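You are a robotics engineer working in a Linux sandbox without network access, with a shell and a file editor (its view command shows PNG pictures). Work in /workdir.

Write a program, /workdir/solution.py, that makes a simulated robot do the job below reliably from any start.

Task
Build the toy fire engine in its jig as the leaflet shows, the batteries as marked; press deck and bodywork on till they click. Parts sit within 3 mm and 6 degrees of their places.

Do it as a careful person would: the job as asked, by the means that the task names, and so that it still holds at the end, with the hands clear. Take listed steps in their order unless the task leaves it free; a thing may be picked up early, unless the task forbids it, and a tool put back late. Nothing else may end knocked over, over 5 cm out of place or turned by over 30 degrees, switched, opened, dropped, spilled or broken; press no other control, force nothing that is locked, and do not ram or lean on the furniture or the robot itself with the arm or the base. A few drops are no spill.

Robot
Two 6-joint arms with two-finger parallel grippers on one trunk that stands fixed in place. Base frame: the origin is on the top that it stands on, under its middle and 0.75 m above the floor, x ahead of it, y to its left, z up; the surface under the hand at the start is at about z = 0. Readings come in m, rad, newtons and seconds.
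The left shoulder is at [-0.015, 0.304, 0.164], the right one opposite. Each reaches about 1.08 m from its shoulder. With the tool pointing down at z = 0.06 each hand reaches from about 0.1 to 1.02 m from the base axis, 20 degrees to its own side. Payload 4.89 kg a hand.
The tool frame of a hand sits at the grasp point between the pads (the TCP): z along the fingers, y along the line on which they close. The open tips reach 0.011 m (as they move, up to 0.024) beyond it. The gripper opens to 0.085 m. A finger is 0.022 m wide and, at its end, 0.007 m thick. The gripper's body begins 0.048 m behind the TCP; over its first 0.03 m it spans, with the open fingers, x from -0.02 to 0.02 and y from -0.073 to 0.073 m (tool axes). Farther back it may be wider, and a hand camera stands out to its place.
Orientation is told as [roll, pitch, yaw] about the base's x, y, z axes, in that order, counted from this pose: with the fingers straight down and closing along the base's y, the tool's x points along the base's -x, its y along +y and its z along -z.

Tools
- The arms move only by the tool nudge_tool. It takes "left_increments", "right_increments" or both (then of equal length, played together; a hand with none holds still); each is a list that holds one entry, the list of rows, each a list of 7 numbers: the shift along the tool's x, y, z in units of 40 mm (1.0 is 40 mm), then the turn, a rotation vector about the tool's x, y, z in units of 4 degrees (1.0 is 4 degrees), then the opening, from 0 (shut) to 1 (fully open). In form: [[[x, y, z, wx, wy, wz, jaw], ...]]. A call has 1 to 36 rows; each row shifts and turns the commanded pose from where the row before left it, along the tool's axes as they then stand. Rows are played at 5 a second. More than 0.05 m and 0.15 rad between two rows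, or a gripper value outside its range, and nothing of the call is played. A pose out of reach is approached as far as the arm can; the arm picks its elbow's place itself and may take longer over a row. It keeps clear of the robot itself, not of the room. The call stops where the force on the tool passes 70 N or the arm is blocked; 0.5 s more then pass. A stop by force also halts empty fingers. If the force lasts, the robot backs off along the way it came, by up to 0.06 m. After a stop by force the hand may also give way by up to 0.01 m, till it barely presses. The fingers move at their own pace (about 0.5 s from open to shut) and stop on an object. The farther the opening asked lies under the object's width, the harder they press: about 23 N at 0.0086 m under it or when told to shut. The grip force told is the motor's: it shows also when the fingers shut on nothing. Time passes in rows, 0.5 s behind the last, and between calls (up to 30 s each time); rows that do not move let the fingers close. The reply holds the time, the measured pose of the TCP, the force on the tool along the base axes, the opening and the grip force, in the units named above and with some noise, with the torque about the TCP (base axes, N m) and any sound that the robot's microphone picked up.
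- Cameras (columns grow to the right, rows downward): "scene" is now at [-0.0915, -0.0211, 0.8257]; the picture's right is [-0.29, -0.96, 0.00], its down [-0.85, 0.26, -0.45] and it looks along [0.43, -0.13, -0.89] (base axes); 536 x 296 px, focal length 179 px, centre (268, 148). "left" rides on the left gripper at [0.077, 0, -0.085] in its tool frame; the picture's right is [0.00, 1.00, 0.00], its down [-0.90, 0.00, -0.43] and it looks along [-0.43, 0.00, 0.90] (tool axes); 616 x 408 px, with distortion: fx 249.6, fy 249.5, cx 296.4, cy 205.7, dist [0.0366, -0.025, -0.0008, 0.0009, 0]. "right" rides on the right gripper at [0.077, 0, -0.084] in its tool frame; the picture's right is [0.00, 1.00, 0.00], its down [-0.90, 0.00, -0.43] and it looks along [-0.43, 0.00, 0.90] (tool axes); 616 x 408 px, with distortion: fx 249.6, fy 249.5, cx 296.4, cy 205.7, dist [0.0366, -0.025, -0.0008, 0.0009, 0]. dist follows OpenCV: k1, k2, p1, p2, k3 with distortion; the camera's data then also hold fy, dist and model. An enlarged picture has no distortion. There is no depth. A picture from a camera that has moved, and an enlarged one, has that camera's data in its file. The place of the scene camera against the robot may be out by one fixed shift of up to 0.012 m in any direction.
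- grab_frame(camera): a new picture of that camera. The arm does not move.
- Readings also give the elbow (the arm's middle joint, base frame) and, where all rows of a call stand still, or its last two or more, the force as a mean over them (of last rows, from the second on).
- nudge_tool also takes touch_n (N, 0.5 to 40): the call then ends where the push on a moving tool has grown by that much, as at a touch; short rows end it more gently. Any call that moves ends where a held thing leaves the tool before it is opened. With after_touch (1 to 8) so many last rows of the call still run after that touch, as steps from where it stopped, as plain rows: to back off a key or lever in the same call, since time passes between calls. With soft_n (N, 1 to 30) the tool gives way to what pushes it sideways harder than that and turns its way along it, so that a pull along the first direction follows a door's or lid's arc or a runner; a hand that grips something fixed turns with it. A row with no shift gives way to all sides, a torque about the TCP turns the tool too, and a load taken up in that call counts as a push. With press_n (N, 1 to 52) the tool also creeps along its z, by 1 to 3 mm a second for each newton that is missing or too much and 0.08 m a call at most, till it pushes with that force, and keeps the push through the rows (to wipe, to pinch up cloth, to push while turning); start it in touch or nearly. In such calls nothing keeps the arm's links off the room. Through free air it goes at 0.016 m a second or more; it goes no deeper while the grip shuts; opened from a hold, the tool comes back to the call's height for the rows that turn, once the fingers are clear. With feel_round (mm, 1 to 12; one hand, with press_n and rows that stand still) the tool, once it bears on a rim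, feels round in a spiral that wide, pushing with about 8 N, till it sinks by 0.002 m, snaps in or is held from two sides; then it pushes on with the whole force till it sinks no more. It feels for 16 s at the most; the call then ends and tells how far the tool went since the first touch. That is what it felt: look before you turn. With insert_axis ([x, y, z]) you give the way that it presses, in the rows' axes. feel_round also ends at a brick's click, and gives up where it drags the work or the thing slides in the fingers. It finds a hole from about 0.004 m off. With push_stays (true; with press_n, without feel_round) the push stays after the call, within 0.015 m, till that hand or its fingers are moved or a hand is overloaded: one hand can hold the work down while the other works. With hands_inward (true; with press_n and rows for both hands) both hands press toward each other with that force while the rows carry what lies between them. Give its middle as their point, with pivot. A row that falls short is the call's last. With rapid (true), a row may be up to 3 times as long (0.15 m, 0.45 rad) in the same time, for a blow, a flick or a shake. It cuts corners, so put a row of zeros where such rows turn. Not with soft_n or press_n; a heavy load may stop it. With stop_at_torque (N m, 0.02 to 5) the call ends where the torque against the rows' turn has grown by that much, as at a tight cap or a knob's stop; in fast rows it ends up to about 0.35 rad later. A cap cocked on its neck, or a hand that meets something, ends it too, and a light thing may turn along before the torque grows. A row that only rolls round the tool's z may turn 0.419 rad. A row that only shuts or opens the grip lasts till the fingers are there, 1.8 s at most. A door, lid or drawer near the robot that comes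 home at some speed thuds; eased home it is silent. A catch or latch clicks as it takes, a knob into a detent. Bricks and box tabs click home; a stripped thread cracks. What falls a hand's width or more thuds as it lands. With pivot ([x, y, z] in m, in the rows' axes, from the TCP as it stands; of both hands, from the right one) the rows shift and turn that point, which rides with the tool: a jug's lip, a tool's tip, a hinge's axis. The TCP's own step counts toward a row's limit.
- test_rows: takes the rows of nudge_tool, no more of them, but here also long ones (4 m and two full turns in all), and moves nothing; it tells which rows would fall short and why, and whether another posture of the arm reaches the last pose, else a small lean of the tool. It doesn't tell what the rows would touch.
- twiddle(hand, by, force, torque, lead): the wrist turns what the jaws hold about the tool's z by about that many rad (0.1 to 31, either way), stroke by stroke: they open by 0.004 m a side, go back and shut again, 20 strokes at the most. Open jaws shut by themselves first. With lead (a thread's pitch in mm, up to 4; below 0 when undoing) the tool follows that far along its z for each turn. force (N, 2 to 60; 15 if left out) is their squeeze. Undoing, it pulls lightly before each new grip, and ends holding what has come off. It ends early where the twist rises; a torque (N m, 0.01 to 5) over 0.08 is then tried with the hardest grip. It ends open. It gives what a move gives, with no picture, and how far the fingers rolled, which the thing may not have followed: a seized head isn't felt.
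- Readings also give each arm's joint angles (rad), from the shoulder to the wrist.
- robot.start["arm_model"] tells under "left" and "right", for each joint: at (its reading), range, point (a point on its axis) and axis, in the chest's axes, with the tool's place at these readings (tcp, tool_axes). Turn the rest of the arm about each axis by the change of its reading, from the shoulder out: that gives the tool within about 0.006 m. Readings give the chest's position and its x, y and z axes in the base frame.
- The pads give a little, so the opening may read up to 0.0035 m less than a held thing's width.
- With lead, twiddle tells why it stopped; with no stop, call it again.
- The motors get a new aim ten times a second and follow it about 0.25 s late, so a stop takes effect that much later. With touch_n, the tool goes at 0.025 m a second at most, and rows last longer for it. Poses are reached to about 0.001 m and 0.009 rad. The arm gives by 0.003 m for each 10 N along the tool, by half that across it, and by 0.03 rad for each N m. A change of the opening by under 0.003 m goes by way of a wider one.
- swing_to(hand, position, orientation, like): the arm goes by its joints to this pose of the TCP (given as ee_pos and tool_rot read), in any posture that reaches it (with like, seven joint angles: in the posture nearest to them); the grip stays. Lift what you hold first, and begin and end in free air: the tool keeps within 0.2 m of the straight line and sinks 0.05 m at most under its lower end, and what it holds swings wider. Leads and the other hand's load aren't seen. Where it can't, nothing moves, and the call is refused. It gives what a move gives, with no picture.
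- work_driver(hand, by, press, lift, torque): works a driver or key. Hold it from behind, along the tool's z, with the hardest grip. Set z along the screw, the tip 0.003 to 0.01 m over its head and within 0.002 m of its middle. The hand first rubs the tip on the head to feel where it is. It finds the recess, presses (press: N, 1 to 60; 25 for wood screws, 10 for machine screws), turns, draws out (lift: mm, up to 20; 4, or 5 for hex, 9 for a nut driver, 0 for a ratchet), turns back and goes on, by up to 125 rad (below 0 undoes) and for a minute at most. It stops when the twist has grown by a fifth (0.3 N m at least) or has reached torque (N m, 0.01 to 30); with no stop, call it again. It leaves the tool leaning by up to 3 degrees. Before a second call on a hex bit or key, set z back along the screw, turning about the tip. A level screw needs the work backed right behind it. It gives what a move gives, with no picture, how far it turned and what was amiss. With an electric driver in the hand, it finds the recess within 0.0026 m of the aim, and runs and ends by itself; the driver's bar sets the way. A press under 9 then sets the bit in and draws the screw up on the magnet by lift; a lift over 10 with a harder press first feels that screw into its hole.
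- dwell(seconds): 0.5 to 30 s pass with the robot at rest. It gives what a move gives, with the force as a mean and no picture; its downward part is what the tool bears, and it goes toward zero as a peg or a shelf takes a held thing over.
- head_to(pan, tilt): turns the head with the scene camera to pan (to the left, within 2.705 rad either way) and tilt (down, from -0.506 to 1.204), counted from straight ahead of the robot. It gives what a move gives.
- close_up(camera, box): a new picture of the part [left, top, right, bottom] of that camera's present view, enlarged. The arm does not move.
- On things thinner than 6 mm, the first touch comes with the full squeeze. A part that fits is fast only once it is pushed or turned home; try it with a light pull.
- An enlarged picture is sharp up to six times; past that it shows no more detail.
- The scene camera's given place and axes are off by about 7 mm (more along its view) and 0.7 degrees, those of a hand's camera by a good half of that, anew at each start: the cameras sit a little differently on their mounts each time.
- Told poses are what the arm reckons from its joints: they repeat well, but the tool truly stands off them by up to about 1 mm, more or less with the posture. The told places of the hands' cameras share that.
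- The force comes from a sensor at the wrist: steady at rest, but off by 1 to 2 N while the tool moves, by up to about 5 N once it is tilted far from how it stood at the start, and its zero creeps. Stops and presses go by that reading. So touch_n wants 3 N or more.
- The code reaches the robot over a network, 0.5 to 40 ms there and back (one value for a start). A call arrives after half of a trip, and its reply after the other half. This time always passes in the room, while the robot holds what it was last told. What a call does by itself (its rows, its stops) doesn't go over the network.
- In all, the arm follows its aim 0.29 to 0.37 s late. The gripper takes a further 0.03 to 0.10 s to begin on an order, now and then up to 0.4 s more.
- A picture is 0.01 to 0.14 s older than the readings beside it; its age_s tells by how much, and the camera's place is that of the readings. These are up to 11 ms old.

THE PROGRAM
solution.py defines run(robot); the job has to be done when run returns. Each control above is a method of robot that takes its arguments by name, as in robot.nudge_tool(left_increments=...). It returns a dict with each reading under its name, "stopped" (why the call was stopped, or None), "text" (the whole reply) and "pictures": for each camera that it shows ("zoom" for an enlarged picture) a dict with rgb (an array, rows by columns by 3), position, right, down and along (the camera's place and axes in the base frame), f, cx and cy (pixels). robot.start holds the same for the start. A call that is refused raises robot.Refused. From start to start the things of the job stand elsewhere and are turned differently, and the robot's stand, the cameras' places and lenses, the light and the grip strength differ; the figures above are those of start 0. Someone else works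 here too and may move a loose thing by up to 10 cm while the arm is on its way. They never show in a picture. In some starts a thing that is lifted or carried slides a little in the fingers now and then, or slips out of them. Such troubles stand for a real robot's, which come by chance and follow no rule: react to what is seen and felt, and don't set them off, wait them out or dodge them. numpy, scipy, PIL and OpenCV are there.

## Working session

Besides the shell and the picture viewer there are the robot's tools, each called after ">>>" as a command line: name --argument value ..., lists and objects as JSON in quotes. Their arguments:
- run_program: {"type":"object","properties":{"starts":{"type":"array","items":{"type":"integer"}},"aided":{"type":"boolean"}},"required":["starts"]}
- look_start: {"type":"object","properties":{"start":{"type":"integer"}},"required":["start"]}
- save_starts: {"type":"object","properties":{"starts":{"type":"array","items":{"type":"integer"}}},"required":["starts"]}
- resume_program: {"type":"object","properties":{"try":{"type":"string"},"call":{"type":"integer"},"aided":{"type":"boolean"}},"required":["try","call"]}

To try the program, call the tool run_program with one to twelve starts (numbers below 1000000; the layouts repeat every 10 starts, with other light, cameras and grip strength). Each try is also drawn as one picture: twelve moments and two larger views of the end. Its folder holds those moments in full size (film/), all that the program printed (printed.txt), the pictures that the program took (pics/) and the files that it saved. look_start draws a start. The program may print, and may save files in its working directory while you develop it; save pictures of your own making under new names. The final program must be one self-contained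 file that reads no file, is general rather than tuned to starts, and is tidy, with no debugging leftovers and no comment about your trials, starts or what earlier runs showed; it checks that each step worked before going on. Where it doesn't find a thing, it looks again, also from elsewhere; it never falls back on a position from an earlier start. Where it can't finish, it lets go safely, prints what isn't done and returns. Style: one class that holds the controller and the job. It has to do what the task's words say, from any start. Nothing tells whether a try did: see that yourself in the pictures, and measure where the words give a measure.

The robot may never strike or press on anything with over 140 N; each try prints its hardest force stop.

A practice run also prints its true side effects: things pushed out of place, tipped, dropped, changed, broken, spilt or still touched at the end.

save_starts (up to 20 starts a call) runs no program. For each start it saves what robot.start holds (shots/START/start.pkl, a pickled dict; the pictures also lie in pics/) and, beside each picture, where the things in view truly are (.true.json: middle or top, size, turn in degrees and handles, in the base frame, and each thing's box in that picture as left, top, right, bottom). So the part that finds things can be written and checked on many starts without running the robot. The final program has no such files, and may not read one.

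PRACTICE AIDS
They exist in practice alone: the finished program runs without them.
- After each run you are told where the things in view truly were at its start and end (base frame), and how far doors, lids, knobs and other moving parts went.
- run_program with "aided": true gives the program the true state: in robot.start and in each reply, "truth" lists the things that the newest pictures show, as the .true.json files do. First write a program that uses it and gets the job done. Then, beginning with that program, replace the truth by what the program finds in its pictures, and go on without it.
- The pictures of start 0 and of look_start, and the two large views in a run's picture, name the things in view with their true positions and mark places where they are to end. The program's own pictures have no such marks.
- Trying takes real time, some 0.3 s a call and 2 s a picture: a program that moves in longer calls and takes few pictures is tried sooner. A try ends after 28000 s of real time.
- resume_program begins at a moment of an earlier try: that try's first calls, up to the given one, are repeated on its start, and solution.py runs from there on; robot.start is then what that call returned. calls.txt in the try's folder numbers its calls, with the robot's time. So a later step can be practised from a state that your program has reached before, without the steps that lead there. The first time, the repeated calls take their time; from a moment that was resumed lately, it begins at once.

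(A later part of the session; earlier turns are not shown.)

```bash
cd /workdir; cat src/f_job.py
```

```text
def loose_part(kind, place, sure=False):
    """A part that is not yet put on. sure: its front is told from its back; barred lists the (hand, tool pose)
    with which it could not be taken."""
    return Record(kind=kind, pose=place, sure=sure, barred=[])


def fallen_over(part):
    return part.pose[2, 2] < .8


def take_of(plan):
    """The tool's pose at which a plan grips its part."""
    return plan.part.pose @ plan.alike @ plan.hold


def sway_of(kind):
    """How far a long part may tip in the fingers (rad)."""
    return .2 * (np.ptp(SHAPES[kind].corners[:, 0]) > .1)


def sags_of(kind):
    """How far a part may come to hang below where it is meant to, by sliding and tipping in the fingers: at the
    worst, and where there is no room to allow for that."""
    tipped = sway_of(kind) * np.ptp(SHAPES[kind].corners[:, 0]) / 2
    return sorted({14 * MM + share * tipped for share in (1.5, .7)}, reverse=True)


def load_of(plan):
    """The outline of a plan's part in the frame of the tool that holds it."""
    return moved(inv(plan.hold), SHAPES[plan.part.kind].outline)


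# ---------------------------------------------------------------- the controller and the job

class FireEngineBuilder:
    """Finds the jig and the parts with the hand cameras and puts the parts on in the leaflet's order."""

    def __init__(self, robot):
        self.robot, self.now = robot, robot.start
        self.lens = robot.start.get('pictures')
        self.aim = {hand: self.tool(hand) for hand in SIDE}     # the pose asked for
        self.jaw = {hand: JAW for hand in SIDE}                 # the opening asked for (mm)
        self.snaps = self.pops = 0                              # joints heard to click home, and to come apart
        self.clicked = set()                                    # the parts that have clicked under a push
        self.mount = {}                                         # each calibrated camera's error on its mount
        self.active = None                                      # the hand that is not parked
        self.jig = None
        self.jig_for = {}                                       # its pose as each arm has lately reckoned it
        self.built = {'jig': Record(kind='jig', pose=flat())}   # poses in the jig's frame
        self.loose = []                                         # parts on the bench, poses in the base frame
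        self.fixed = shape((GREY, [block(530, 800, -1500, 1500, 0, 270)]))      # all else on the bench
        self.vacant = np.zeros(BENCH_CELLS, bool)               # the cells seen to be free of that
        self.bumps = []                                         # what the fingers met on their way to this part
        self.plus_forward = {}                                  # how the battery bays are marked
        self.step = STEPS[0]

    # ------------------------------------------------------------ moving

    def call(self, name, **arguments):
        reply = getattr(self.robot, name)(**arguments)
        if 'left_ee_pos' in reply:
            self.now = reply
        heard = ' '.join(told for told in reply['text'].splitlines() if told.startswith('heard'))
        self.snaps += heard.count('snap')
        self.pops += heard.count('pop')
        return reply

    def tool(self, hand):
        roll, pitch, yaw = self.now[hand + '_tool_rot']
        return flat(*self.now[hand + '_ee_pos'], yaw) @ pose(turn=(0, pitch, 0)) @ pose(turn=(roll, 0, 0)) @ DOWN

    def width(self, hand):
        return self.now[hand + '_grip_width'] / MM

    def rows(self, hand, path):
        steps = [inv(a) @ b for a, b in zip([self.aim[hand], *path], path)]
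        return [[*map(float, (*s[:3, 3] / .04, *turn_of(s) / np.radians(4))), self.jaw[hand] / JAW] for s in steps]

    def play(self, hand, path, still=0, **options):
        """Runs a path and then rests for so many rows; tells why it stopped short, or None."""
        rows, stopped = self.rows(hand, path + path[-1:] * still), None
        for first in range(0, len(rows), 36):
            stopped = stopped or self.call('nudge_tool', **{hand + '_increments': [rows[first:first + 36]]},
                                           **options)['stopped']
        astray = norm((self.tool(hand) - path[-1])[:3, 3]) > (2 if still else 8) * MM
        self.aim[hand] = between(path[-1], self.tool(hand), 1 if stopped or astray else .35 * bool(still))
        return stopped

    def move(self, hand, goal, step=.03, **options):
        return self.play(hand, line(self.aim[hand], goal, step), **options)

    def set_jaw(self, hand, width):
        self.jaw[hand] = float(np.clip(width, 0, JAW))
        self.play(hand, [self.aim[hand]])

    def reaches(self, hand, path):
        """Asks the robot whether the arm can follow the path."""
        every = len(path) // 34 + 1
        try:
            reply = self.call('test_rows', **{hand + '_increments': [self.rows(hand, path[::-every][::-1])]})
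        except self.robot.Refused:
            return True
        return not any('fall short' in key for key in reply)

    def travel(self, hand, goal, opening=JAW, still=2):
        """Takes the empty hand to a pose in free air, the other one parked; tells whether it got there. Where it
        meets something, it returns the way it came."""
        self.take_turn(hand)
        start = self.aim[hand]
        path = route(hand, start, goal, self.room(hand), max(opening, self.width(hand)))
        if path is None or not self.reaches(hand, path):
            return False
        self.jaw[hand] = min(opening, JAW)
        stopped = self.play(hand, path, still)
        if stopped:
            back = [start, *path][np.argmin([norm(tool - self.aim[hand]) for tool in path])::-1]
            self.play(hand, line(self.aim[hand], back[0]) + back)
        return not stopped

    def take_turn(self, hand):
        """Gets the other hand out of the way."""
        idle = other(hand)
        start, goal = self.aim[idle], self.parking(idle)
        if norm(start[:3, 3] - goal[:3, 3]) > .02:
            room = self.bench() + arm_scene(hand, self.tool(hand), JAW, UPPER_ARM_ROOM)
            high = raised(start, max(goal[2, 3] - start[2, 3], 0))
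            self.play(idle, route(idle, start, goal, room, JAW) or line(start, high) + swing(idle, high, goal, .33))
        self.active = hand

    def parking(self, hand):
        """Behind the bench, unless this step leaves the engine in the way of the shoulder as it turns."""
        if self.jig is None:
            return aside(hand, 1.2)
        engine = self.assembly() + [(SHAPES[self.step.kind], self.seat_of(self.step))]
        free = limbs_clear(hand, [aside(hand, bearing) for bearing in np.arange(.3, 2.4, .1)], engine)
        return aside(hand, 2.4 if free else .35)

    def hands_for(self, point):
        """The hands, the one that suits this spot first."""
        return sorted(SIDE, key=lambda hand: abs(base_of(hand)[1] - point[1]) - .5 * (hand == self.active))

    # ------------------------------------------------------------ what stands where

    def assembly(self, jig=None):
        jig = self.jig if jig is None else jig
        return [] if jig is None else [(SHAPES[part.kind], jig @ part.pose) for part in self.built.values()]

    def things(self, without=None):
        return self.assembly() + [(SHAPES[part.kind], part.pose) for part in self.loose if part is not without]

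    def bench(self, without=None):
        return [*self.things(without), *self.bumps, *[(body, flat()) for body in (self.fixed, WALL, MAST)],
                *[(FOOT_ROOM, pose(base_of(hand))) for hand in SIDE]]

    def room(self, hand, without=None):
        """All that this hand has to keep clear of."""
        return self.bench(without) + arm_scene(other(hand), self.parking(other(hand)), JAW, UPPER_ARM_ROOM)

    def zone(self):
        """The cells of the bench that belong to this job."""
        near = True if self.jig is None else np.abs(BENCH[..., 1] - self.jig[1, 3]) < .62
        return (BENCH[..., 0] < .64) & near

    def lying(self, kind):
        return [part for part in self.loose if part.kind == kind]

    def missing(self, kind):
        """How many parts of a kind are neither put on nor known to lie somewhere."""
        return sum(step.kind == kind and step.name not in self.built for step in STEPS) - len(self.lying(kind))

    def forget(self, part):
        self.loose = [rest for rest in self.loose if rest is not part]

    def seat_of(self, step, jig=None):
        turn = PI * (step.kind == 'battery' and not self.plus_forward.get(step.name))
        return (self.jig if jig is None else jig) @ self.built[step.on].pose @ step.seat @ flat(yaw=turn)

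    def at_turn(self, step):
        """A copy of the builder that sees the bench as it will be when this step comes."""
        later, index = copy(self), STEPS.index(step)
        later.built, later.step = dict(self.built), step
        for earlier in STEPS[:index]:
            later.built.setdefault(earlier.name, Record(kind=earlier.kind, pose=later.seat_of(earlier, flat())))
        later.loose = [part for part in self.loose if any(part.kind == rest.kind for rest in STEPS[index:])]
        return later

    # ------------------------------------------------------------ looking

    def frame(self, hand):
        """A whole picture of the hand's camera, sorted by hues."""
        picture = self.call('grab_frame', camera=hand)['pictures'][hand]
        robot = [link for arm in SIDE for link in arm_scene(arm, self.tool(arm), self.width(arm))] + [(MAST, flat())]
        return sorted_by_hues(as_view(picture, self.mount.get(hand, flat()), robot))

    def close_up(self, hand, points, border=25 * MM):
        """An enlarged picture of these points and what is round them."""
        whole = self.lens[hand]
        size, mount = np.array(whole['rgb'].shape[1::-1]), self.mount.get(hand, flat())
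        lens = Record(camera=self.tool(hand) @ CAMERA @ mount, f=whole['f'], centre=(whole['cx'], whole['cy']))
        pixels = np.clip(project(lens, points), 0, size)
        margin = border * lens.f / norm(points.mean(0) - lens.camera[:3, 3])
        half = size / 2 * np.clip(((np.ptp(pixels, axis=0) + 2 * margin) / size).max(), 1 / 6, .98)
        middle = np.clip((pixels.min(0) + pixels.max(0)) / 2, half, size - half)
        picture = self.call('close_up', camera=hand, box=[*map(float, (*middle - half, *middle + half))])
        view = as_view(picture['pictures']['zoom'], mount, [(gripper(round(self.width(hand))), self.tool(hand))])
        view.hand = hand
        return view

    def take_stand(self, hand, goal):
        """Takes the open hand to a viewpoint if it has room there; tells whether it got there."""
        return (arm_allows(hand, [goal], JAW + 20)
                and gap(moved(goal, gripper(JAW).outline), self.room(hand), WELL_CLEAR) >= WELL_CLEAR
                and (self.jig is None or self.calibrate(hand)) and self.travel(hand, goal))

    def overlook(self, x, y, height=.47):
        """A picture from above a spot, by the hand at work if it can get there; [] if neither can."""
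        for hand, slant in itertools.product(self.hands_for((x, y)), (0, .3, -.3, -.6)):
            toward = np.arctan2(y - base_of(hand)[1], x - base_of(hand)[0])
            if self.take_stand(hand, viewpoint((x, y, 0), height, 0, slant, toward)):
                return [self.frame(hand)]
        return []

    def look_round(self, points, count):
        """Enlarged pictures of these points from up to so many sides."""
        middle, views, sides = (points.min(0) + points.max(0)) / 2, [], []
        distance = max(.2, .9 * np.ptp(points, axis=0).max())
        for hand in self.hands_for(middle):
            goals = [(toward, far, viewpoint(middle, distance + far, yaw_of(self.aim[hand]) + turn, .4, toward))
                     for far in (0, .08, .2) for turn in (0, 1.5, -1.5, PI) for toward in np.arange(8) * PI / 4]
            while goals and len(views) < count:
                goals.sort(key=lambda entry: -norm(entry[2] - self.aim[hand]) - 20 * entry[1])
                toward, _, goal = goals.pop()
                if all(abs(wrap(toward - side)) > 1.5 for side in sides) and self.take_stand(hand, goal):
                    views.append(self.close_up(hand, points))
                    sides.append(toward)
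            if len(views) > 1:
                break
        return views

    def identify(self, views, kind, count):
        """The poses of up to count things of a kind that lie as they were laid out, besides the known ones."""
        body, known, zone = SHAPES[kind], self.things(), self.zone()
        hints = [(score * share_in_sight(view, body, place), place, view) for view in views
                 for score, place in candidates(view, kind, known, zone)]
        tried, found, chosen = [], [], []
        for score, place, view in sorted(hints, key=lambda hint: -hint[0]):
            if len(tried) < 2 + 3 * count and sum(norm(place[:2, 3] - xy) < .025 for xy in tried) < 2:
                tried.append(place[:2, 3])
                place, quality = recognise(view, kind, place, known)
                found.append((score + 2 * quality, quality, place))
        for _, quality, place in sorted(found, key=lambda entry: -entry[0]):
            if quality > .3 and all(norm(place[:2, 3] - taken[:2, 3]) > .022 for taken in chosen):
                chosen.append(place)
        return chosen[:count]

    def search_for(self, kind, views, hints=()):
        """Finds one more part of a kind, however it lies, or near one of these poses; tells whether it did."""
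        body, known = SHAPES[kind], self.things()
        tall = [(Record(solids=[solid for solid in self.fixed.solids if solid.corners[:, 2].max() > .1]), flat())]
        views = [masked(view, tall) for view in views]
        zone = self.zone() & (mat_in(views) | footprint(known)) & ~footprint(tall)
        guesses = [*locate(views, kind, known, zone), *hints]
        guesses = [settle(views, kind, place, known, (3, 2, 1)) for place in guesses]
        guesses += [(place, 1.) for place in self.identify(views, kind, 1)]
        guesses = [place for place, _ in sorted(guesses, key=lambda guess: -guess[1])]
        for _ in range(2):
            if not guesses:
                break
            spot = middle_of(body, guesses[0])
            here = [norm(middle_of(body, place) - spot) < .04 for place in guesses]
            self.loose.append(loose_part(kind, guesses[0]))
            close = self.look_round(moved(guesses[0], body.corners), 3)
            self.loose.pop()
            closer = locate([sorted_by_hues(view) for view in close], kind, known, norm(BENCH - spot[:2], axis=2) < .04)
            place, quality = best_fit(close, kind, [*itertools.compress(guesses, here), *closer], known)
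            if quality > .3:
                self.loose.append(loose_part(kind, tidied(kind, place), sure=True))
                return True
            guesses = [place for place, tried in zip(guesses, here) if not tried]
        return False

    def find_jig(self):
        for y in (-.3, .2, -.7, -.05, .5, -.5):
            for place in self.identify(self.overlook(.33, y), 'jig', 2):
                self.jig = place
                if self.calibrate(min(SIDE, key=lambda hand: norm(base_of(hand) - place[:3, 3]))):
                    return True
                self.jig = None
        return False

    def calibrate(self, hand):
        """Finds the camera's error on its mount from the jig, seen from several sides; the first hand also fixes
        the jig's place and tells its front from its back."""
        if hand in self.mount:
            return True
        body, middle, first = joined(self.assembly(flat())), self.jig[:3, 3], not self.mount
        toward, seen, lead = np.arctan2(*(middle - base_of(hand))[1::-1]), [], 0
        for shift, yaw, lean in ((.1, 0, 0), (-.1, 0, 0), (0, 0, .45), (0, 1.45, 0), (0, -1.45, 0)):
            goals = [viewpoint(middle + (0, shift, 0), distance, yaw, slant + lean, toward)
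                     for distance, slant in ((.28, 0), (.3, -.25), (.3, .3), (.36, .55), (.45, .75), (.55, .85))]
            if not any(arm_allows(hand, [goal], JAW) and self.travel(hand, goal, still=3) for goal in goals):
                continue
            view = self.close_up(hand, moved(self.jig, body.corners))
            fits = [fit([view], body, search(view, body, self.jig @ flat(yaw=turn), (.018, .018, 0, 0, 0, .04)),
                        (.01, .01, .01, .02, .02, .03), pixels=(2, 1, .5)) for turn in (0, PI)[:1 + first]]
            place, quality = fits[0]
            if quality > (.42 if first else .33) and abs(place[2, 3]) < 25 * MM:
                seen.append((view.told, inv(view.told) @ place))
                lead += quality - fits[-1][1]
                self.jig = flat(*place[:2, 3], 0, yaw_of(place)) if first else self.jig
            elif first and not seen and lean:
                return False
        if len(seen) < 2:
            return False
        self.mount[hand], jig = solve_mount(seen, self.jig, .1 if first else .001)
        self.jig = jig @ flat(yaw=PI * (lead < 0)) if first else self.jig
        return True

    def sweep(self, x, shift):
        """Pictures of the whole bench from above."""
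        ys = self.jig[1, 3] + shift + np.linspace(-.48, .48, 5)
        return [view for y in (ys if self.active == 'right' else ys[::-1]) for view in self.overlook(x, y)]

    def survey(self):
        """Finds all parts that are still to be put on, and what else stands on the bench."""
        self.loose, self.bumps, views = [], [], []
        for x, shift in ((.38, 0), (.25, .08)):
            views += self.sweep(x, shift)
            for kind in filter(self.missing, list(LOOKS)[1:]):
                self.loose += [loose_part(kind, place) for place in self.identify(views, kind, self.missing(kind))]
            self.fixed, self.vacant = fixtures(views, self.things(), self.zone())
            if not any(map(self.missing, LOOKS)):
                return
        for kind in LOOKS:
            all(self.search_for(kind, views) for _ in range(self.missing(kind)))
        self.fixed, self.vacant = fixtures(views, self.things(), self.zone())

    def find_again(self, part):
        """Looks for a part round where it was last, and then all over the bench."""
        self.forget(part)
        x, y, _ = middle_of(SHAPES[part.kind], part.pose)
        views = [view for dx, dy in ((0, -.1), (-.09, 0), (0, .1)) for view in self.overlook(x + dx, y + dy, .38)]
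        if (views and self.search_for(part.kind, views, [part.pose])
                or self.search_for(part.kind, views + self.sweep(.33, 0))):
            if norm((self.loose[-1].pose - part.pose)[:3, 3]) < 3 * MM:
                self.loose[-1].barred = part.barred
            else:
                self.bumps = []

    # ------------------------------------------------------------ planning

    def takes(self, part, choice):
        """Those of these grips with which an arm reaches the part as it lies."""
        top, found = moved(part.pose, SHAPES[part.kind].corners)[:, 2].max(), []
        for hand, (alike, cost), grip in itertools.product(SIDE, ALIKE.get(part.kind, [(flat(), 0)]), choice):
            take = part.pose @ alike @ grip.hold
            if (take[2, 2] > -.32 or abs(take[2, 1]) > .75 or not above_mat(take, grip.width)
                    or any(hand == used and norm(take - tool) < .1 for used, tool in part.barred)):
                continue
            rise = max(.07, top + .025) - moved(take, gripper(round(grip.width)).corners)[:, 2].min()
            if arm_allows(hand, [take, backed(take, rise)]):
                cost += (grip.cost + 1.5 * (hand != self.active) + 1.5 * (hand not in self.mount)
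                         + 2 * (1 + take[2, 2]) + 8 * take[2, 1] ** 2)
                found += [Record(part=part, hand=hand, alike=alike, hold=grip.hold, width=grip.width, rise=rise,
                                 opening=grip.width + spare, cost=cost + extra, room=None, lie=flat())
                          for spare, extra in ((16, 0), (7, .6))]
        return found

    def plan(self, takes, goal, entry):
        """The best of these grips for taking the part to the goal, or None."""
        choice, best, dead_ends = [], None, []
        for plan in takes:
            put = goal @ plan.lie @ plan.hold
            tools = np.array([take_of(plan), put, raised(put, entry + .03)])
            if plan.room != 0 and arm_allows(plan.hand, tools):
                arm = posture(plan.hand, tools)
                choice.append((plan.cost + .15 * abs(arm.roll[0] - arm.roll[1]) + .1 * np.abs(arm.roll[:2]).sum()
                               + 10 * max(arm.span.max() - .72, 0) + 20 * max(.19 - arm.span.min(), 0)
                               + 4 * (1 + put[2, 2]) ** 2, plan))
        for cost, plan in sorted(choice, key=lambda entry: entry[0]):
            if best and cost >= best.cost:
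                break
            if (plan.hand, id(plan.hold), id(plan.alike)) in dead_ends:
                continue
            plan.room = self.pick_room(plan) if plan.room is None else plan.room
            cost += (6 * MM - plan.room) / (3 * MM)
            if plan.room and not (best and cost >= best.cost):
                whole = Record(**dict(vars(plan), cost=cost, goal=goal @ plan.lie, entry=entry))
                path = self.fits_goal(whole) and self.carry_path(whole, take_of(plan))
                if path:
                    whole.cost += max(WELL_CLEAR - shoulder_gap(plan.hand, path, load_of(plan)), 0) / (3 * MM)
                    best = best if best and best.cost <= whole.cost else whole
                else:
                    dead_ends.append((plan.hand, id(plan.hold), id(plan.alike)))
        return best

    def pick_room(self, plan):
        """The least room that the hand has while it comes down on the part and shuts; 0 where it is too little."""
        take, room = take_of(plan), self.room(plan.hand, plan.part)
        tools = [take, backed(take, plan.rise)]
        if (not all(arm_allows(plan.hand, tools, width) for width in (plan.opening, plan.width))
                or not limbs_clear(plan.hand, tools, room)
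                or shaft_gap(take, plan.opening, .03, [(SHAPES[plan.part.kind], plan.part.pose)]) < 2 * MM):
            return 0
        least = min(shaft_gap(take, plan.opening, plan.rise, room), shaft_gap(take, plan.width, .03, room))
        return least if least > 1.2 * MM else 0

    def fits_goal(self, plan):
        """Whether the hand has room to bring the part down to its goal and to let go."""
        put, room, opening = plan.goal @ plan.hold, self.room(plan.hand, plan.part), plan.width + RELEASE
        return (arm_allows(plan.hand, [put], opening) and limbs_clear(plan.hand, [put], room)
                and shaft_gap(raised(put, SHORT), opening, plan.entry + .03, room) > .4 * MM)

    def carry_path(self, plan, start):
        """The way of the held part from this pose of the tool to above its goal, or None."""
        among = self.room(plan.hand, plan.part), plan.width, load_of(plan)
        out = way_out(plan.hand, start, *among)
        for sag in sags_of(plan.part.kind):
            path = route(plan.hand, out[-1], raised(plan.goal @ plan.hold, plan.entry + sag), *among, sag)
            if path:
                return out[1:] + path
        return None

    def direct_plan(self, part):
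        """The best way of the part to its place in the present step, or None."""
        choice = [grip for grip in GRIPS[part.kind] if grip.lean <= 30 and not fallen_over(part)]
        return self.plan(self.takes(part, choice), self.seat_of(self.step), self.step.entry)

    def free_spots(self, part):
        """Poses on bare mat with room all round for the part, those that suit the arm nearest to the jig first."""
        free = self.vacant & self.zone() & (np.abs(BENCH[..., 0] - .28) < .22) & ~footprint(self.bench(part))
        room = cv2.distanceTransform(free.astype(np.uint8), cv2.DIST_L2, 3) * CELL
        base, grid = min(map(base_of, SIDE), key=lambda base: norm(base - self.jig[:3, 3])), BENCH[::8, ::8]
        grid, spots = grid[free[::8, ::8]], []
        for yaw in np.arange(12) * PI / 6:
            outline = moved(flat(yaw=yaw), SHAPES[part.kind].outline[::3])[:, :2]
            least = at_cells(room, grid[:, None] + outline).min(1)
            spots += [(4 * max(abs(norm(xy - base[:2]) - .38) - .07, 0) + norm(xy - part.pose[:2, 3])
                       + .05 * abs(wrap(yaw - yaw_of(part.pose))) + 20 * max(.03 - margin, 0), flat(*xy, 0, yaw))
                      for xy, margin in zip(grid, least) if margin > .012]
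        return [spot for _, spot in sorted(spots, key=lambda entry: entry[0])]

    def relay_plan(self, part, step):
        """A way to set the part down on a spot from which it can go straight to its place in that step, or None.
        One that has fallen over is set down upright, or else so that it tips back toward that."""
        kind, later, tried = part.kind, self.at_turn(step), []
        takes = self.takes(part, PINCHES[kind] + ([] if fallen_over(part) else GRIPS[kind] + SPARE_GRIPS[kind]))
        for plan in takes:
            plan.lie = least_tilt(SHAPES[kind], plan.hold, plan.width)
            plan.cost += np.inf if plan.lie is None else 12 * norm(turn_of(plan.lie))
        takes = sorted((plan for plan in takes if plan.lie is not None), key=lambda plan: plan.cost)
        takes = list(itertools.islice(filter(self.pick_room, takes), 80))
        later.forget(part)
        for spot in self.free_spots(part) if takes else ():
            if len(tried) < 40 and all(norm((spot - old)[:2, 3]) > .07 or norm(spot - old) > 1.2 for old in tried):
                tried.append(spot)
                plan = later.direct_plan(loose_part(kind, spot)) and self.plan(takes, spot, 0)
                if plan:
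                    return plan
        return None
```

```bash
cd /workdir; cat dev/harness.py dev/mk.py dev/s4.py; ls dev; ls runs | tail -12
```

```text
# practice harness: logs calls, draws fits, keeps states for resume_program
import sys,pickle,time,os,traceback,glob as _glob
LOG=open('log.txt','w')
def log(*a): print(*a,file=LOG,flush=True)
def say(*a): log(*a); print(*a)
def r1(v,n=1): return np.round(np.asarray(v,float),n).tolist()
def ptxt(m): return f"({m[0,3]/MM:.1f},{m[1,3]/MM:.1f},{m[2,3]/MM:.1f} y{np.degrees(yaw_of(m)):.1f})"
NAME={id(v):k for k,v in SHAPES.items()}
CUR=Record(n=0,b=None,depth=0,truth=None,ref=None,drop=False,close=[]); RNG=np.random.default_rng()
def overlay(view,body,place,others,col):
    if not hasattr(view,'no'): return
    if getattr(view,'im',None) is None: view.im=(255*(view.rgb/255.)**.7).astype(np.uint8)
    e=visible_edges(view,body,place,others,4)
    for a in np.round(project(view,moved(place,e.points))).astype(int): view.im[a[1],a[0]]=col
    cv2.imwrite(f'fit_{view.no:03d}.png',view.im[...,::-1])
_fit,_recognise=fit,recognise
def fit(views,body,place,spread,others=(),pivot=np.eye(4),*a,**k):
    new,q=_fit(views,body,place,spread,others,pivot,*a,**k)
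    if not CUR.depth:
        ref=CUR.ref if CUR.ref is not None and id(body) in NAME else place
        d=inv(ref@pivot)@new@pivot
        log('   fit',*[getattr(v,'no','-') for v in views],NAME.get(id(body),'engine'),'d',r1(d[:3,3]/MM),r1(np.degrees(turn_of(d))),'q %.2f'%q)
        for v in views: overlay(v,body,new,others,(255,0,255) if id(body) in NAME else (0,255,255))
    return new,q
TN={'chassis':'chassis','wheel axle':'axle','drive gearbox':'gearbox','penlight battery':'battery','bench seat':'seat','hose reel':'reel','deck':'deck','cab':'cab','light bar':'lightbar','tank body':'tank','turntable':'turntable','ladder':'ladder'}
def truth(label,kind,place,axes=None):
    S=SHAPES[kind]; c=moved(place,(S.low+S.high)/2); T=[t for t in CUR.truth or [] if TN.get(t['name'])==kind]
    if T:
        t=min(T,key=lambda t:norm(t['centre']-c)); R=(place if axes is None else axes)[:3,:3]
        log('   TRUE',label,kind,r1((t['centre']-c)@R/MM),'yaw',r1((t['yaw']-np.degrees(yaw_of(place))+90)%180-90),'tilt',t['tilt'])
def recognise(view,kind,place,others=(),*a,**k):
    CUR.depth+=1; new,q=_recognise(view,kind,place,others,*a,**k); CUR.depth-=1
    if CUR.b.verbose: log('   rec',getattr(view,'no','-'),kind,ptxt(place),'->',ptxt(new),'q %.2f'%q); overlay(view,SHAPES[kind],new,others,(255,0,255))
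    return new,q
DROPPED=set()
class Dev(FireEngineBuilder):
    verbose=True; last_stop=None
    def __init__(s,robot): super().__init__(robot); CUR.b=s; s.t0=time.time()
    def call(s,name,**k):
        CUR.n+=1; r=super().call(name,**k); CUR.truth=r.get('truth') or CUR.truth; s.last_stop=r.get('stopped') or s.last_stop
        hand='left' if 'left_increments' in k else 'right' if 'right_increments' in k else k.get('camera') or k.get('hand') or s.active or 'right'
        extra=' | '.join(l for l in r['text'].split('\n') if l and not l.startswith(('t:','left_','right_','chest','head pan','left joints','right joints','The pictures','pictures','stops so far')))
        if 'leant' in extra or 'its limit' in extra or 'pop' in extra: print(CUR.n,extra[:90])
        if name=='test_rows':
            if 'in reach' not in extra: log(CUR.n,name,extra[:300])
        elif name in('close_up','grab_frame'):
            log(CUR.n,name,hand); pickle.dump(dict(pic=list(r['pictures'].values())[0],mount=s.mount.get(hand),tool=s.tool(hand) if hand in SIDE else None,width=s.width(hand) if hand in SIDE else 0,hand=hand,truth=r.get('truth'),jig=s.jig,built=s.built,loose=s.loose,step=s.step.name,now={a:b for a,b in s.now.items() if a!='pictures'}),open(f'pic_{CUR.n:03d}.pkl','wb'))
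        else:
            rows=k.get(hand+'_increments',[[]])[0]; opt={a:(r1(b,2) if a=='insert_axis' else b) for a,b in k.items() if 'increments' not in a}
            log(CUR.n,'t%.1f'%r['t'],name[:5],hand[0],len(rows),opt or '',ptxt(s.tool(hand)),'F',r1(r[hand+'_force']),'w%.1f'%s.width(hand),'g%.0f'%r[hand+'_grasp_force'],extra[:260].replace('the force on the tool changed by as much as was asked; the commanded pose now lies on the row\'s line, as far along as the tool got','TOUCH'))
        return r
    def close_up(s,*a,**k): v=super().close_up(*a,**k); v.no=CUR.n; return v
    def frame(s,*a,**k): v=super().frame(*a,**k); v.no=CUR.n; return v
    def identify(s,views,kind,*a,**k):
        s.verbose=False; f=super().identify(views,kind,*a,**k); s.verbose=True
        log('  identify',kind,[ptxt(p) for p in f]); return f
    def calibrate(s,hand):
        new=hand not in s.mount; ok=super().calibrate(hand)
        if new: log('  calibrate',hand,ok,*((r1(s.mount[hand][:3,3]/MM),r1(np.degrees(turn_of(s.mount[hand])),2),ptxt(s.jig)) if ok else ()))
        return ok
    def set_in(s,plan):
        n=CUR.n; ok=super().set_in(plan); d=s.tool(s.active)[:3,3]-(s.seat_of(s.step)@plan.hold)[:3,3]; log('  SET',s.step.name,ok,r1(d/MM),'calls',CUR.n-n)
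        if CUR.n-n>6: say('set_in',s.step.name,ok,n,CUR.n-n)
        return ok
    def relay(s,part):
        t=time.time(); f=fallen_over(part); r=super().relay(part)
        if f or not r: say('relay',part.kind,'fallen' if f else '',r,CUR.n)
        return r
    def pick(s,plan):
        log(f"  PICK {plan.part.kind} {plan.hand} cost {plan.cost:.1f} lean {np.degrees(np.arccos(min(1,-take_of(plan)[2,2]))):.0f} room {plan.room/MM:.1f} at {ptxt(plan.part.pose)} goal {ptxt(plan.goal)} tilt {np.degrees(norm(turn_of(plan.lie))):.0f} w {plan.width}")
        nb=len(plan.part.barred); ok=super().pick(plan)
        if not ok and len(plan.part.barred)>nb: say('pick failed',plan.part.kind,CUR.n)
        return ok
    def carry(s,plan):
        key=(s.step.name,len(s.built)); CUR.drop=RNG.random()<DROP and key not in DROPPED; mine=CUR.drop
        if mine: DROPPED.add(key)
        s.last_stop=None; ok=super().carry(plan); CUR.drop=False
        if not ok and not mine: say('carry failed',plan.part.kind,CUR.n,str(s.last_stop)[-60:-20])
        return ok
    def line_up(s,plan):
        CUR.ref=held=s.tool(plan.hand)@inv(plan.hold); old=plan.hold; r=super().line_up(plan); CUR.ref=None
        d=old@inv(plan.hold)
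        if norm(d-np.eye(4))>5e-4: say('slid',s.step.name,CUR.n,r1(d[:3,3]/MM),r1(np.degrees(turn_of(d))))
        truth('held',plan.part.kind,held,flat(yaw=yaw_of(plan.hold@np.eye(4))+yaw_of(held))); return r
    def look_at(s,hand,part):
        r=super().look_at(hand,part); truth('loose',part.kind,part.pose); return r
    def read_marks(s):
        r=super().read_marks(); log('  marks',r,s.plus_forward); return r
    def put_back(s,plan): say('put back',plan.part.kind,CUR.n); super().put_back(plan)
    def press(s,step,*a): n=s.not_fast(); r=super().press(step,*a); say('pressed',step.name,r,n,'->',s.not_fast(),CUR.n); return r
    def check(s,part):
        r=super().check(part); truth('seated',s.step.kind,s.seat_of(s.step) if r is None else s.jig@r)
        if r is None: say('check failed',s.step.name,CUR.n)
        return r
    def search_for(s,kind,views,hints=()):
        n=CUR.n; known=s.things(); T=[t for t in CUR.truth or [] if TN.get(t['name'])==kind]; CUR.close=[]
        CUR.depth+=1; ok=super().search_for(kind,views,hints); CUR.depth-=1
        p=s.loose[-1].pose if ok else None; T=[t for t in CUR.truth or [] if TN.get(t['name'])==kind] or T
        pickle.dump(dict(kind=kind,views=[v.no for v in views],close=[v.no for v in CUR.close],known=[(NAME[id(b)],m) for b,m in known],fixed=s.fixed,truth=T,found=p,hints=hints),open(f'search_{n:03d}.pkl','wb'))
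        if ok:
            c=middle_of(SHAPES[kind],p); t=min(T,key=lambda t:norm(t['centre']-c)) if T else None
            say('found',kind,n,ptxt(p),'up',r1(p[2,:3],2),*(('err',r1((t['centre']-c)/MM,0),'yaw',t['yaw'],'tilt',t['tilt']) if t else ()))
            for v in CUR.close: overlay(v,SHAPES[kind],p,s.things(s.loose[-1]),(255,0,255))
        else: say('NOT found',kind,n,[(t['centre'],t['tilt']) for t in T])
        return ok
    def look_round(s,*a): v=super().look_round(*a); CUR.close=CUR.close+v if CUR.depth else v; return v
    def survey(s): say('survey',CUR.n) if s.loose or len(s.built)>1 else 0; super().survey()
    def play(s,hand,path,still=0,**k):
        if CUR.drop:
            CUR.drop=False; n=int(RNG.integers(2,min(len(path),12)+1)); tilt=pose(turn=RNG.normal(size=3)*(.04,.08,.04)*(n<len(path)-3))
            head=path[:n-1]+[path[n-1]@tilt]; head=line(s.aim[hand],head[0],.05,.14)+[q for a,c in zip(head,head[1:]) for q in line(a,c,.05,.14)]
            tail=[q@tilt for q in (path[n:n+2]+[path[min(n+1,len(path)-1)]]*3)[:3]]; rows=s.rows(hand,head+tail)
            for r in rows[-4:]: r[6]=min(1,(s.width(hand)+8)/JAW)
            for i in range(0,len(rows),36): s.call('nudge_tool',**{hand+'_increments':[rows[i:i+36]]})
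            s.aim[hand]=s.tool(hand); say(f'DROP {s.step.name} {n}/{len(path)} call {CUR.n}'); return 'dropped'
        return super().play(hand,path,still,**k)
    def keep(s):
        d={k:v for k,v in vars(s).items() if k not in('robot','now')}
        pickle.dump(d,open(f'state_{CUR.n:03d}.pkl','wb'))
    def put_on(s,step):
        if step.name in s.built: return True
        log(f'== {step.name} (call {CUR.n}, t {s.now["t"]:.0f}, wall {time.time()-s.t0:.0f})'); s.keep()
        if STOP_AT==step.name: return False
        return super().put_on(step)
    def prepare(s):
        log(f'== prepare (call {CUR.n}, t {s.now["t"]:.0f}, wall {time.time()-s.t0:.0f})'); s.keep(); super().prepare()
def run(robot):
    b=Dev(robot)
    try:
        if RESUME:
            vars(b).update(pickle.load(open(RESUME,'rb'))); b.t0=time.time(); CUR.n=int(RESUME[-7:-4]); b.step=[s for s in STEPS if s.name==b.step.name][0]
            exec(AFTER,dict(globals(),b=b))
        else: b.build()
    except Exception: log(traceback.format_exc()); print(traceback.format_exc()[-700:])
    say('calls',CUR.n,'t',b.now['t'],'wall %.0f'%(time.time()-b.t0))
"""mk.py final | dev [resume=FILE] [stop=STEP] [after=CODE]"""
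import sys,glob
src=''.join(open(f).read() for f in sorted(glob.glob('/workdir/src/*.py')))
if sys.argv[1]=='dev':
    o=dict(a.split('=',1) for a in sys.argv[2:]); r=o.get('resume')
    after=o.get('after','all(b.put_on(s) for s in STEPS)')
    if after.endswith('.py'): after=open(after).read()
    src+=f"\n\nRESUME={('/workdir/'+r) if r else None!r}\nSTOP_AT={o.get('stop')!r}\nDROP={o.get('drop',0)}\nAFTER={after!r}\n"+open('/workdir/dev/harness.py').read()
compile(src,'solution.py','exec'); open('/workdir/solution.py','w').write(src); print(len(src.splitlines()),'lines')
exec(open('/workdir/dev/w.py').read())
for L in map(int,sys.argv[1:] or range(10)):
    t0=time.time(); r=simulate(world(L)); print(L,'%.0fs'%(time.time()-t0),*r,flush=True)
__pycache__
_all.py
b1.pkl
b1.py
ba.py
cal5.pkl
e1.py
env.py
exp_sh.py
f1.py
f2.py
harness.py
j1.py
lay.py
lefts.png
mfit.py
mk.py
o1.txt
o2.txt
photo.py
pk.py
r1.pkl
r1.py
r2.py
r3.py
r4.py
rand.py
reach.py
rights.png
s1.py
s2.py
s3.py
s4.py
s5.py
s6.py
s7.py
s8.py
scenes.png
sh.py
sheet.py
show.py
stats.py
stats2.py
t1.py
t2.py
t3.py
t4.py
t5.py
t6.py
top.py
v.png
v1.png
vis0.py
w.py
why.py
why2.py
why3.py
world0.pkl
world1.pkl
world2.pkl
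world3.pkl
world4.pkl
world5.pkl
world6.pkl
world7.pkl
world8.pkl
world9.pkl
xl.py
030_start160
030_start161
030_start162
030_start163
030_start164
030_start165
030_start166
030_start167
030_start168
030_start169
031_start162
state_000.pkl
```

```bash
cd /workdir; cat dev/w.py; sed -n 60,154p src/a_geom.py; grep -h -B1 -A0 "snap" runs/030_start16[0-4]/log.txt | grep -v "^--" | cut -c1-170 | head -70
```

```text
exec(open('/workdir/dev/env.py').read())
def world(L):
    fx,bare,tr,jig=pickle.load(open(f'/workdir/dev/world{L}.pkl','rb'))
    b=FireEngineBuilder(Record(start={h+k:[0,0,0] for h in SIDE for k in('_ee_pos','_tool_rot')})); b.jig=flat(*jig[:2,3],0,yaw_of(jig))
    b.fixed=shape((GREY,[s.corners/MM for s in fx.solids if abs(s.corners[:,2].max()-.045)>1e-4]))
    for (k,_,_),W in tr.items():
        if not any(p.kind==k and norm(p.pose[:2,3]-W[:2,3])<.01 for p in b.loose): b.loose.append(Record(kind=k,pose=W,barred=[],sure=True))
    b.active='right' if jig[1,3]<0 else 'left'; b.mount={b.active:flat()}; b.plus_forward={'left battery':True,'right battery':False}
    b.vacant=cv2.morphologyEx((bare|footprint(b.things())).astype(np.uint8),cv2.MORPH_CLOSE,np.ones((9,9)))>0
    return b
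CURB=[None]
def sg(pl):
    try: g=shoulder_gap(pl.hand,CURB[0].carry_path(pl,take_of(pl)),load_of(pl))
    except Exception: return '/s?'
    return f"/s{g/MM:.0f}" if g<.02 else ''
def tag(pl):
    lean=np.degrees(np.arccos(-take_of(pl)[2,2]))
    return f"{pl.hand[0].upper()}{pl.cost:.1f}"+(f"/{lean:.0f}d" if lean>1 else '')+(f"/g{pl.room/MM:.0f}" if pl.room<.005 else '')+sg(pl)
def simulate(b):
    out=[]; ok=True; CURB[0]=b
    def relay(p,st):
        pl=b.relay_plan(p,st)
        if pl: out.append(f"[{p.kind[:3]}>{tag(pl)}]"); p.pose=pl.goal; b.active=pl.hand; b.mount[pl.hand]=flat()
        else: out.append(f"[{p.kind[:3]}>none]")
        return pl
    for p in b.loose:
        st=[s for s in STEPS if s.kind==p.kind][0]
        if not b.at_turn(st).direct_plan(p): relay(p,st)
    for st in STEPS:
        b.step=st; P=[p for p in b.loose if p.kind==st.kind]
        opts=[pl for p in P for pl in [b.direct_plan(p)] if pl]
        if not opts:
            for p in P:
                if relay(p,st): opts=[pl for pl in [b.direct_plan(p)] if pl]; break
        if opts:
            pl=min(opts,key=lambda o:o.cost); p=pl.part; b.active=pl.hand; b.mount[pl.hand]=flat(); out.append(st.kind[:3]+':'+tag(pl))
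        else: p=P[0]; out.append(f"{st.kind[:3]}:NONE{np.round(p.pose[:2,3],2)}"); ok=False
        b.loose=[q for q in b.loose if q is not p]; b.built[st.name]=Record(kind=st.kind,pose=b.seat_of(st,flat()))
    return ok,' '.join(out)
# ---------------------------------------------------------------- shapes from convex solids (mm)

def block(x0, x1, y0, y1, z0, z1, bevel=0., drop=None):
    """A box; its top edges are bevelled inward by bevel (one figure, or one for each side)."""
    b = np.broadcast_to(bevel, 4)
    drop = b.max() if drop is None else drop
    points = list(itertools.product((x0, x1), (y0, y1), (z0, z1 - drop)))
    if drop:
        points += itertools.product((x0 + b[0], x1 - b[1]), (y0 + b[2], y1 - b[3]), (z1,))
    return np.array(points, float)


def rounded(x0, x1, y0, y1, z0, z1, c):
    """A box with all its edges chamfered by c."""
    corners = np.array(list(itertools.product((x0, x1), (y0, y1), (z0, z1))), float)
    inward = np.sign(corners.mean(0) - corners) * c
    return np.concatenate([corners + inward * (1 - axis) for axis in np.eye(3)])


def lathe(a, b, profile, axis='z', sides=24):
    """A turned solid round an axis through (a, b), from its (radius, height) profile."""
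    t = np.arange(sides) * 2 * PI / sides
    points = np.concatenate([np.stack([a + r * np.cos(t), b + r * np.sin(t), np.full(sides, float(h))], 1)
                             for r, h in profile])
    return points[:, {'z': [0, 1, 2], 'y': [0, 2, 1], 'x': [2, 0, 1]}[axis]]


def peg(x, y, z0, z1, radius, tip=1.):
    return lathe(x, y, [(radius, z0), (radius, z1 - 1.5 * tip), (radius - tip, z1)], sides=18)


def mirrored(solid, x=False, y=False):
    return [solid * (sx, sy, 1) for sx in (1, -1)[:1 + x] for sy in (1, -1)[:1 + y]]


def along_edges(edges, spacing):
    return np.concatenate([np.linspace(a, b, int(norm(b - a) / spacing) + 2)[:-1] for a, b in edges])


def convex(corners, colour):
    """A convex solid (in m) with its face planes, its edges and the normals of the faces beside each edge."""
    corners = corners * MM
    hull = ConvexHull(corners)
    eq = hull.equations
    pairs = [(i, j, k) for i, beside in enumerate(hull.neighbors) for j, k in enumerate(beside)
             if k > i and eq[i, :3] @ eq[k, :3] < .9999]
    return Record(corners=corners, colour=colour,
                  planes=eq[np.unique(np.round(eq, 5) + 0., axis=0, return_index=True)[1]],
                  edges=np.array([corners[np.delete(hull.simplices[i], j)] for i, j, _ in pairs]),
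                  flanks=np.array([eq[[i, k], :3] for i, _, k in pairs]))


def shape(*groups):
    """A rigid thing from (colour, [corners of a convex solid in mm, ...]) groups."""
    solids = [convex(corners, colour) for colour, group in groups for corners in group]
    corners = np.concatenate([solid.corners for solid in solids])
    edges = np.concatenate([solid.edges for solid in solids])
    outline = np.concatenate([corners, along_edges(edges, 5 * MM)])
    return Record(solids=solids, corners=corners, low=corners.min(0), high=corners.max(0), edges=edges,
                  boxes=np.array([(solid.corners.min(0), solid.corners.max(0)) for solid in solids]),
                  flanks=np.concatenate([solid.flanks for solid in solids]),
                  outline=outline[np.unique(np.round(outline / (4 * MM)), axis=0, return_index=True)[1]])


def middle_of(body, place):
    return moved(place, (body.low + body.high) / 2)


def joined(scene):
    """One shape from several (shape, pose)."""
    return shape(*[(solid.colour, [moved(place, solid.corners) / MM]) for body, place in scene
                   for solid in body.solids])


def within(points, low, high):
    return points[np.flatnonzero(cv2.inRange(points[None], low, high))]


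def gap(points, scene, limit):
    """The least distance from the points to a scene of (shape, pose); limit where all are farther."""
    for body, place in scene:
        middle = middle_of(body, place)
        half = np.abs(place[:3, :3]) @ (body.high - body.low) / 2 + limit
        near = within(points, middle - half, middle + half)
        if not len(near):
            continue
        near = (near - place[:3, 3]) @ place[:3, :3]
        boxes = body.boxes + [[-limit], [limit]]
        for index in np.flatnonzero(((boxes[:, 0] < near.max(0)) & (boxes[:, 1] > near.min(0))).all(1)):
            planes, close = body.solids[index].planes, within(near, *boxes[index])
            limit = np.maximum((planes[:, :3] @ close.T + planes[:, 3:]).max(0),
                               norm(close - np.clip(close, *body.boxes[index]), axis=1)).min(initial=limit)
            if not limit:
                return 0.
    return limit
285 t445.0 nudge r 20 {'touch_n': 3} (274.1,-286.2,54.7 y-90.3) F [0.0, 0.0, 2.1] w55.9 g38 stopped in row 13 (right hand): TOUCH
286 t446.8 nudge r 13 {'touch_n': 5} (274.0,-286.3,53.8 y-90.2) F [0.5, 0.9, -1.7] w55.9 g38 heard: snap | stopped in row 6 (right hand): TOUCH
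375 t565.2 nudge r 20 {'touch_n': 3} (274.5,-272.7,92.8 y89.5) F [0.1, -0.2, 2.2] w55.9 g36 stopped in row 15 (right hand): TOUCH
376 t566.9 nudge r 12 {'touch_n': 5} (273.7,-272.6,91.7 y89.5) F [-0.4, 0.1, 1.2] w55.9 g37 heard: snap | stopped in row 6 (right hand): TOUCH
397 t599.4 nudge r 19 {'touch_n': 5} (273.3,-378.4,103.0 y-90.7) F [0.5, -0.1, 1.5] w55.9 g38 
398 t602.8 nudge r 20 {'touch_n': 3} (273.3,-378.7,97.6 y-90.6) F [0.2, -0.5, 0.0] w55.9 g37 heard: snap | stopped in row 14 (right hand): TOUCH
419 t632.2 nudge r 3 {'touch_n': 5} (274.7,-222.8,126.4 y89.5) F [0.1, -0.2, 1.5] w37.9 g38 
420 t635.4 nudge r 20 {'touch_n': 3} (274.8,-222.7,121.3 y89.5) F [0.2, 0.2, -0.9] w37.9 g38 heard: snap | stopped in row 13 (right hand): TOUCH
442 t667.8 nudge r 20 {'touch_n': 3} (273.0,-391.1,135.3 y-0.5) F [-0.1, -0.7, 2.3] w13.9 g42 stopped in row 7 (right hand): TOUCH
443 t670.8 nudge r 18 {'touch_n': 5} (273.5,-391.3,131.2 y-0.4) F [-0.2, -0.6, 2.3] w13.9 g42 heard: snap | stopped in row 12 (right hand): TOUCH
478 t721.3 nudge r 20 {'touch_n': 3} (274.9,-225.2,147.4 y-90.9) F [-0.1, -0.1, 3.0] w0.0 g34 stopped in row 13 (right hand): TOUCH
479 t722.9 nudge r 12 {'touch_n': 5} (274.9,-225.3,146.2 y-90.5) F [-0.1, -0.2, 2.5] w0.0 g34 heard: snap | stopped in row 5 (right hand): TOUCH
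220 t315.6 nudge r 20 {'touch_n': 3} (276.0,-284.9,54.9 y-90.2) F [-0.6, -0.1, 0.4] w56.0 g24 stopped in row 13 (right hand): TOUCH
221 t317.4 nudge r 12 {'touch_n': 5} (275.7,-284.8,53.9 y-90.2) F [-0.7, -0.3, -0.1] w56.0 g24 heard: snap | stopped in row 6 (right hand): TOUCH
342 t496.6 nudge r 20 {'touch_n': 3} (276.1,-271.7,102.2 y89.8) F [-0.9, -0.1, -0.5] w56.0 g23 stopped in row 5 (right hand): TOUCH
343 t500.2 nudge r 20 {'touch_n': 5} (275.9,-272.1,96.9 y89.8) F [-1.1, -0.3, 0.2] w56.0 g23 heard: snap | stopped in row 15 (right hand): TOUCH
365 t534.1 nudge r 20 {'touch_n': 3} (275.6,-379.8,99.0 y-90.1) F [-0.6, 0.7, 0.8] w56.0 g22 stopped in row 12 (right hand): TOUCH
366 t536.1 nudge r 12 {'touch_n': 5} (275.8,-379.4,97.8 y-90.1) F [-1.0, 0.2, 0.3] w56.0 g23 heard: snap | stopped in row 7 (right hand): TOUCH
388 t566.8 nudge r 20 {'touch_n': 3} (276.1,-223.4,121.8 y89.5) F [-1.4, 0.2, 0.7] w37.9 g23 stopped in row 14 (right hand): TOUCH
389 t568.7 nudge r 12 {'touch_n': 5} (275.7,-223.2,120.8 y90.0) F [-0.9, 0.0, -0.1] w37.9 g24 heard: snap | stopped in row 7 (right hand): TOUCH
410 t596.3 nudge r 2 {'touch_n': 5} (275.4,-392.8,133.6 y90.1) F [-0.4, 0.5, 0.0] w44.0 g24 
411 t599.7 nudge r 20 {'touch_n': 3} (275.7,-392.7,128.1 y90.1) F [-1.0, 0.3, 0.4] w44.0 g24 heard: snap | stopped in row 15 (right hand): TOUCH
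445 t648.0 nudge r 5 {'touch_n': 5} (275.8,-224.8,152.5 y-89.8) F [-0.1, 0.5, -0.3] w0.0 g20 
446 t651.4 nudge r 20 {'touch_n': 3} (275.9,-224.9,146.9 y-89.8) F [-0.2, 0.3, -0.1] w0.0 g20 heard: snap | stopped in row 14 (right hand): TOUCH
256 t378.9 nudge r 20 {'touch_n': 3} (275.4,-584.8,56.3 y90.5) F [0.0, 0.6, 0.7] w56.0 g19 stopped in row 12 (right hand): TOUCH
257 t380.6 nudge r 13 {'touch_n': 5} (275.1,-585.0,55.1 y90.4) F [0.0, 0.6, 0.5] w56.0 g19 heard: snap | stopped in row 6 (right hand): TOUCH
344 t495.9 nudge r 3 {'touch_n': 5} (274.6,-572.5,99.1 y-89.0) F [-0.5, 1.2, -0.7] w56.0 g18 
345 t499.9 nudge r 20 {'touch_n': 3} (275.0,-572.0,92.1 y-89.1) F [-0.4, 1.3, -2.4] w56.0 g19 heard: snap | stopped in row 17 (right hand): TOUCH
366 t529.3 nudge r 19 {'touch_n': 5} (275.9,-679.4,104.5 y-89.7) F [-0.2, 0.7, -0.9] w56.0 g19 
367 t533.2 nudge r 20 {'touch_n': 3} (275.8,-679.2,97.5 y-89.7) F [-0.2, 1.1, -2.1] w56.0 g19 heard: snap | stopped in row 17 (right hand): TOUCH
388 t562.9 nudge r 3 {'touch_n': 5} (274.1,-526.0,127.8 y-89.1) F [-0.7, 0.6, -0.5] w38.0 g19 
389 t566.1 nudge r 19 {'touch_n': 3} (274.2,-525.9,122.8 y-89.1) F [-0.4, 0.6, 0.2] w38.0 g19 heard: snap | stopped in row 13 (right hand): TOUCH
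410 t593.2 nudge r 2 {'touch_n': 5} (276.7,-691.2,135.6 y0.6) F [-0.8, 0.1, -0.4] w14.1 g20 
411 t596.4 nudge r 20 {'touch_n': 3} (276.5,-691.4,131.1 y0.6) F [-0.9, 0.4, 0.1] w14.1 g18 heard: snap | stopped in row 13 (right hand): TOUCH
445 t643.5 nudge r 5 {'touch_n': 5} (274.4,-527.9,153.7 y-89.3) F [-0.8, 0.5, -0.7] w0.0 g17 
446 t647.3 nudge r 20 {'touch_n': 3} (274.2,-527.8,147.5 y-89.3) F [-0.7, 0.4, 0.2] w0.0 g11 heard: snap | stopped in row 16 (right hand): TOUCH
267 t430.3 nudge l 20 {'touch_n': 3} (274.2,20.4,57.5 y-90.3) F [-0.2, 0.5, 0.3] w56.1 g39 stopped in row 15 (left hand): TOUCH
268 t432.2 nudge l 13 {'touch_n': 5} (274.0,20.9,56.4 y-90.3) F [0.1, -0.1, -2.7] w56.1 g39 heard: snap | stopped in row 7 (left hand): TOUCH
374 t614.7 nudge r 20 {'touch_n': 3} (274.1,26.1,94.3 y89.9) F [-0.2, 1.1, -1.2] w56.1 g37 stopped in row 9 (right hand): TOUCH
375 t617.2 nudge r 15 {'touch_n': 5} (274.1,25.9,91.7 y90.0) F [0.4, 0.9, -3.0] w56.1 g37 heard: snap | stopped in row 10 (right hand): TOUCH
396 t649.8 nudge r 19 {'touch_n': 5} (273.3,-80.7,104.4 y-90.1) F [0.5, -0.1, -0.3] w56.1 g38 
397 t653.4 nudge r 20 {'touch_n': 3} (273.7,-80.4,98.4 y-90.2) F [0.8, 1.9, -1.5] w56.1 g38 heard: snap | stopped in row 16 (right hand): TOUCH
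419 t683.3 nudge r 19 {'touch_n': 3} (273.6,76.1,124.8 y-45.1) F [0.8, 1.7, -1.0] w38.1 g38 stopped in row 7 (right hand): TOUCH
420 t686.6 nudge r 19 {'touch_n': 5} (273.3,76.3,120.8 y-45.1) F [0.7, 1.0, 0.1] w38.1 g38 heard: snap | stopped in row 14 (right hand): TOUCH
441 t713.7 nudge r 2 {'touch_n': 5} (274.1,-93.1,133.1 y90.1) F [0.6, 0.2, -0.3] w43.9 g39 
442 t717.1 nudge r 20 {'touch_n': 3} (274.1,-93.3,127.5 y90.1) F [0.9, 0.9, -2.3] w43.9 g38 heard: snap | stopped in row 14 (right hand): TOUCH
488 t782.3 nudge r 5 {'touch_n': 5} (273.6,75.4,151.9 y89.7) F [0.9, -0.1, -0.5] w0.0 g35 
489 t786.0 nudge r 20 {'touch_n': 3} (273.7,75.6,146.1 y89.7) F [0.5, 0.2, 0.5] w0.0 g33 heard: snap | stopped in row 16 (right hand): TOUCH
223 t315.6 nudge r 20 {'touch_n': 3} (274.8,-285.1,55.1 y-89.9) F [0.9, -0.2, 0.9] w56.0 g34 stopped in row 11 (right hand): TOUCH
224 t317.3 nudge r 12 {'touch_n': 5} (274.7,-284.8,54.1 y-89.9) F [0.6, -0.2, 1.0] w56.0 g34 heard: snap | stopped in row 6 (right hand): TOUCH
351 t516.8 nudge r 20 {'touch_n': 3} (274.3,-271.4,98.0 y90.1) F [1.1, -0.5, 0.5] w56.0 g31 stopped in row 5 (right hand): TOUCH
352 t520.0 nudge r 18 {'touch_n': 5} (274.2,-271.4,93.3 y90.0) F [0.4, -0.3, -2.0] w56.0 g30 heard: snap | stopped in row 14 (right hand): TOUCH
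373 t553.4 nudge r 19 {'touch_n': 5} (274.6,-378.7,104.1 y-90.0) F [0.7, 0.1, 0.1] w56.0 g31 
374 t557.1 nudge r 20 {'touch_n': 3} (274.8,-378.6,97.6 y-90.0) F [0.6, 0.2, -1.4] w56.0 g31 heard: snap | stopped in row 16 (right hand): TOUCH
395 t583.2 nudge r 3 {'touch_n': 5} (273.4,-224.0,127.0 y-90.2) F [0.8, 0.1, 0.2] w38.0 g32 
396 t586.7 nudge r 19 {'touch_n': 3} (274.4,-223.9,120.9 y-90.2) F [1.2, 0.1, -1.0] w38.0 g31 heard: snap | stopped in row 15 (right hand): TOUCH
417 t610.9 nudge r 2 {'touch_n': 5} (274.6,-392.0,135.9 y0.7) F [0.9, -0.1, 0.6] w14.0 g35 
418 t614.4 nudge r 20 {'touch_n': 3} (275.2,-392.3,130.3 y0.7) F [0.3, 0.1, 1.4] w14.0 g36 heard: snap | stopped in row 15 (right hand): TOUCH
465 t687.0 nudge r 5 {'touch_n': 5} (273.9,-225.0,152.4 y-90.2) F [0.9, 0.2, 0.4] w0.0 g25 
466 t690.6 nudge r 20 {'touch_n': 3} (274.0,-224.7,146.1 y-90.2) F [0.5, 0.2, 1.3] w0.0 g25 heard: snap | stopped in row 15 (right hand): TOUCH
```

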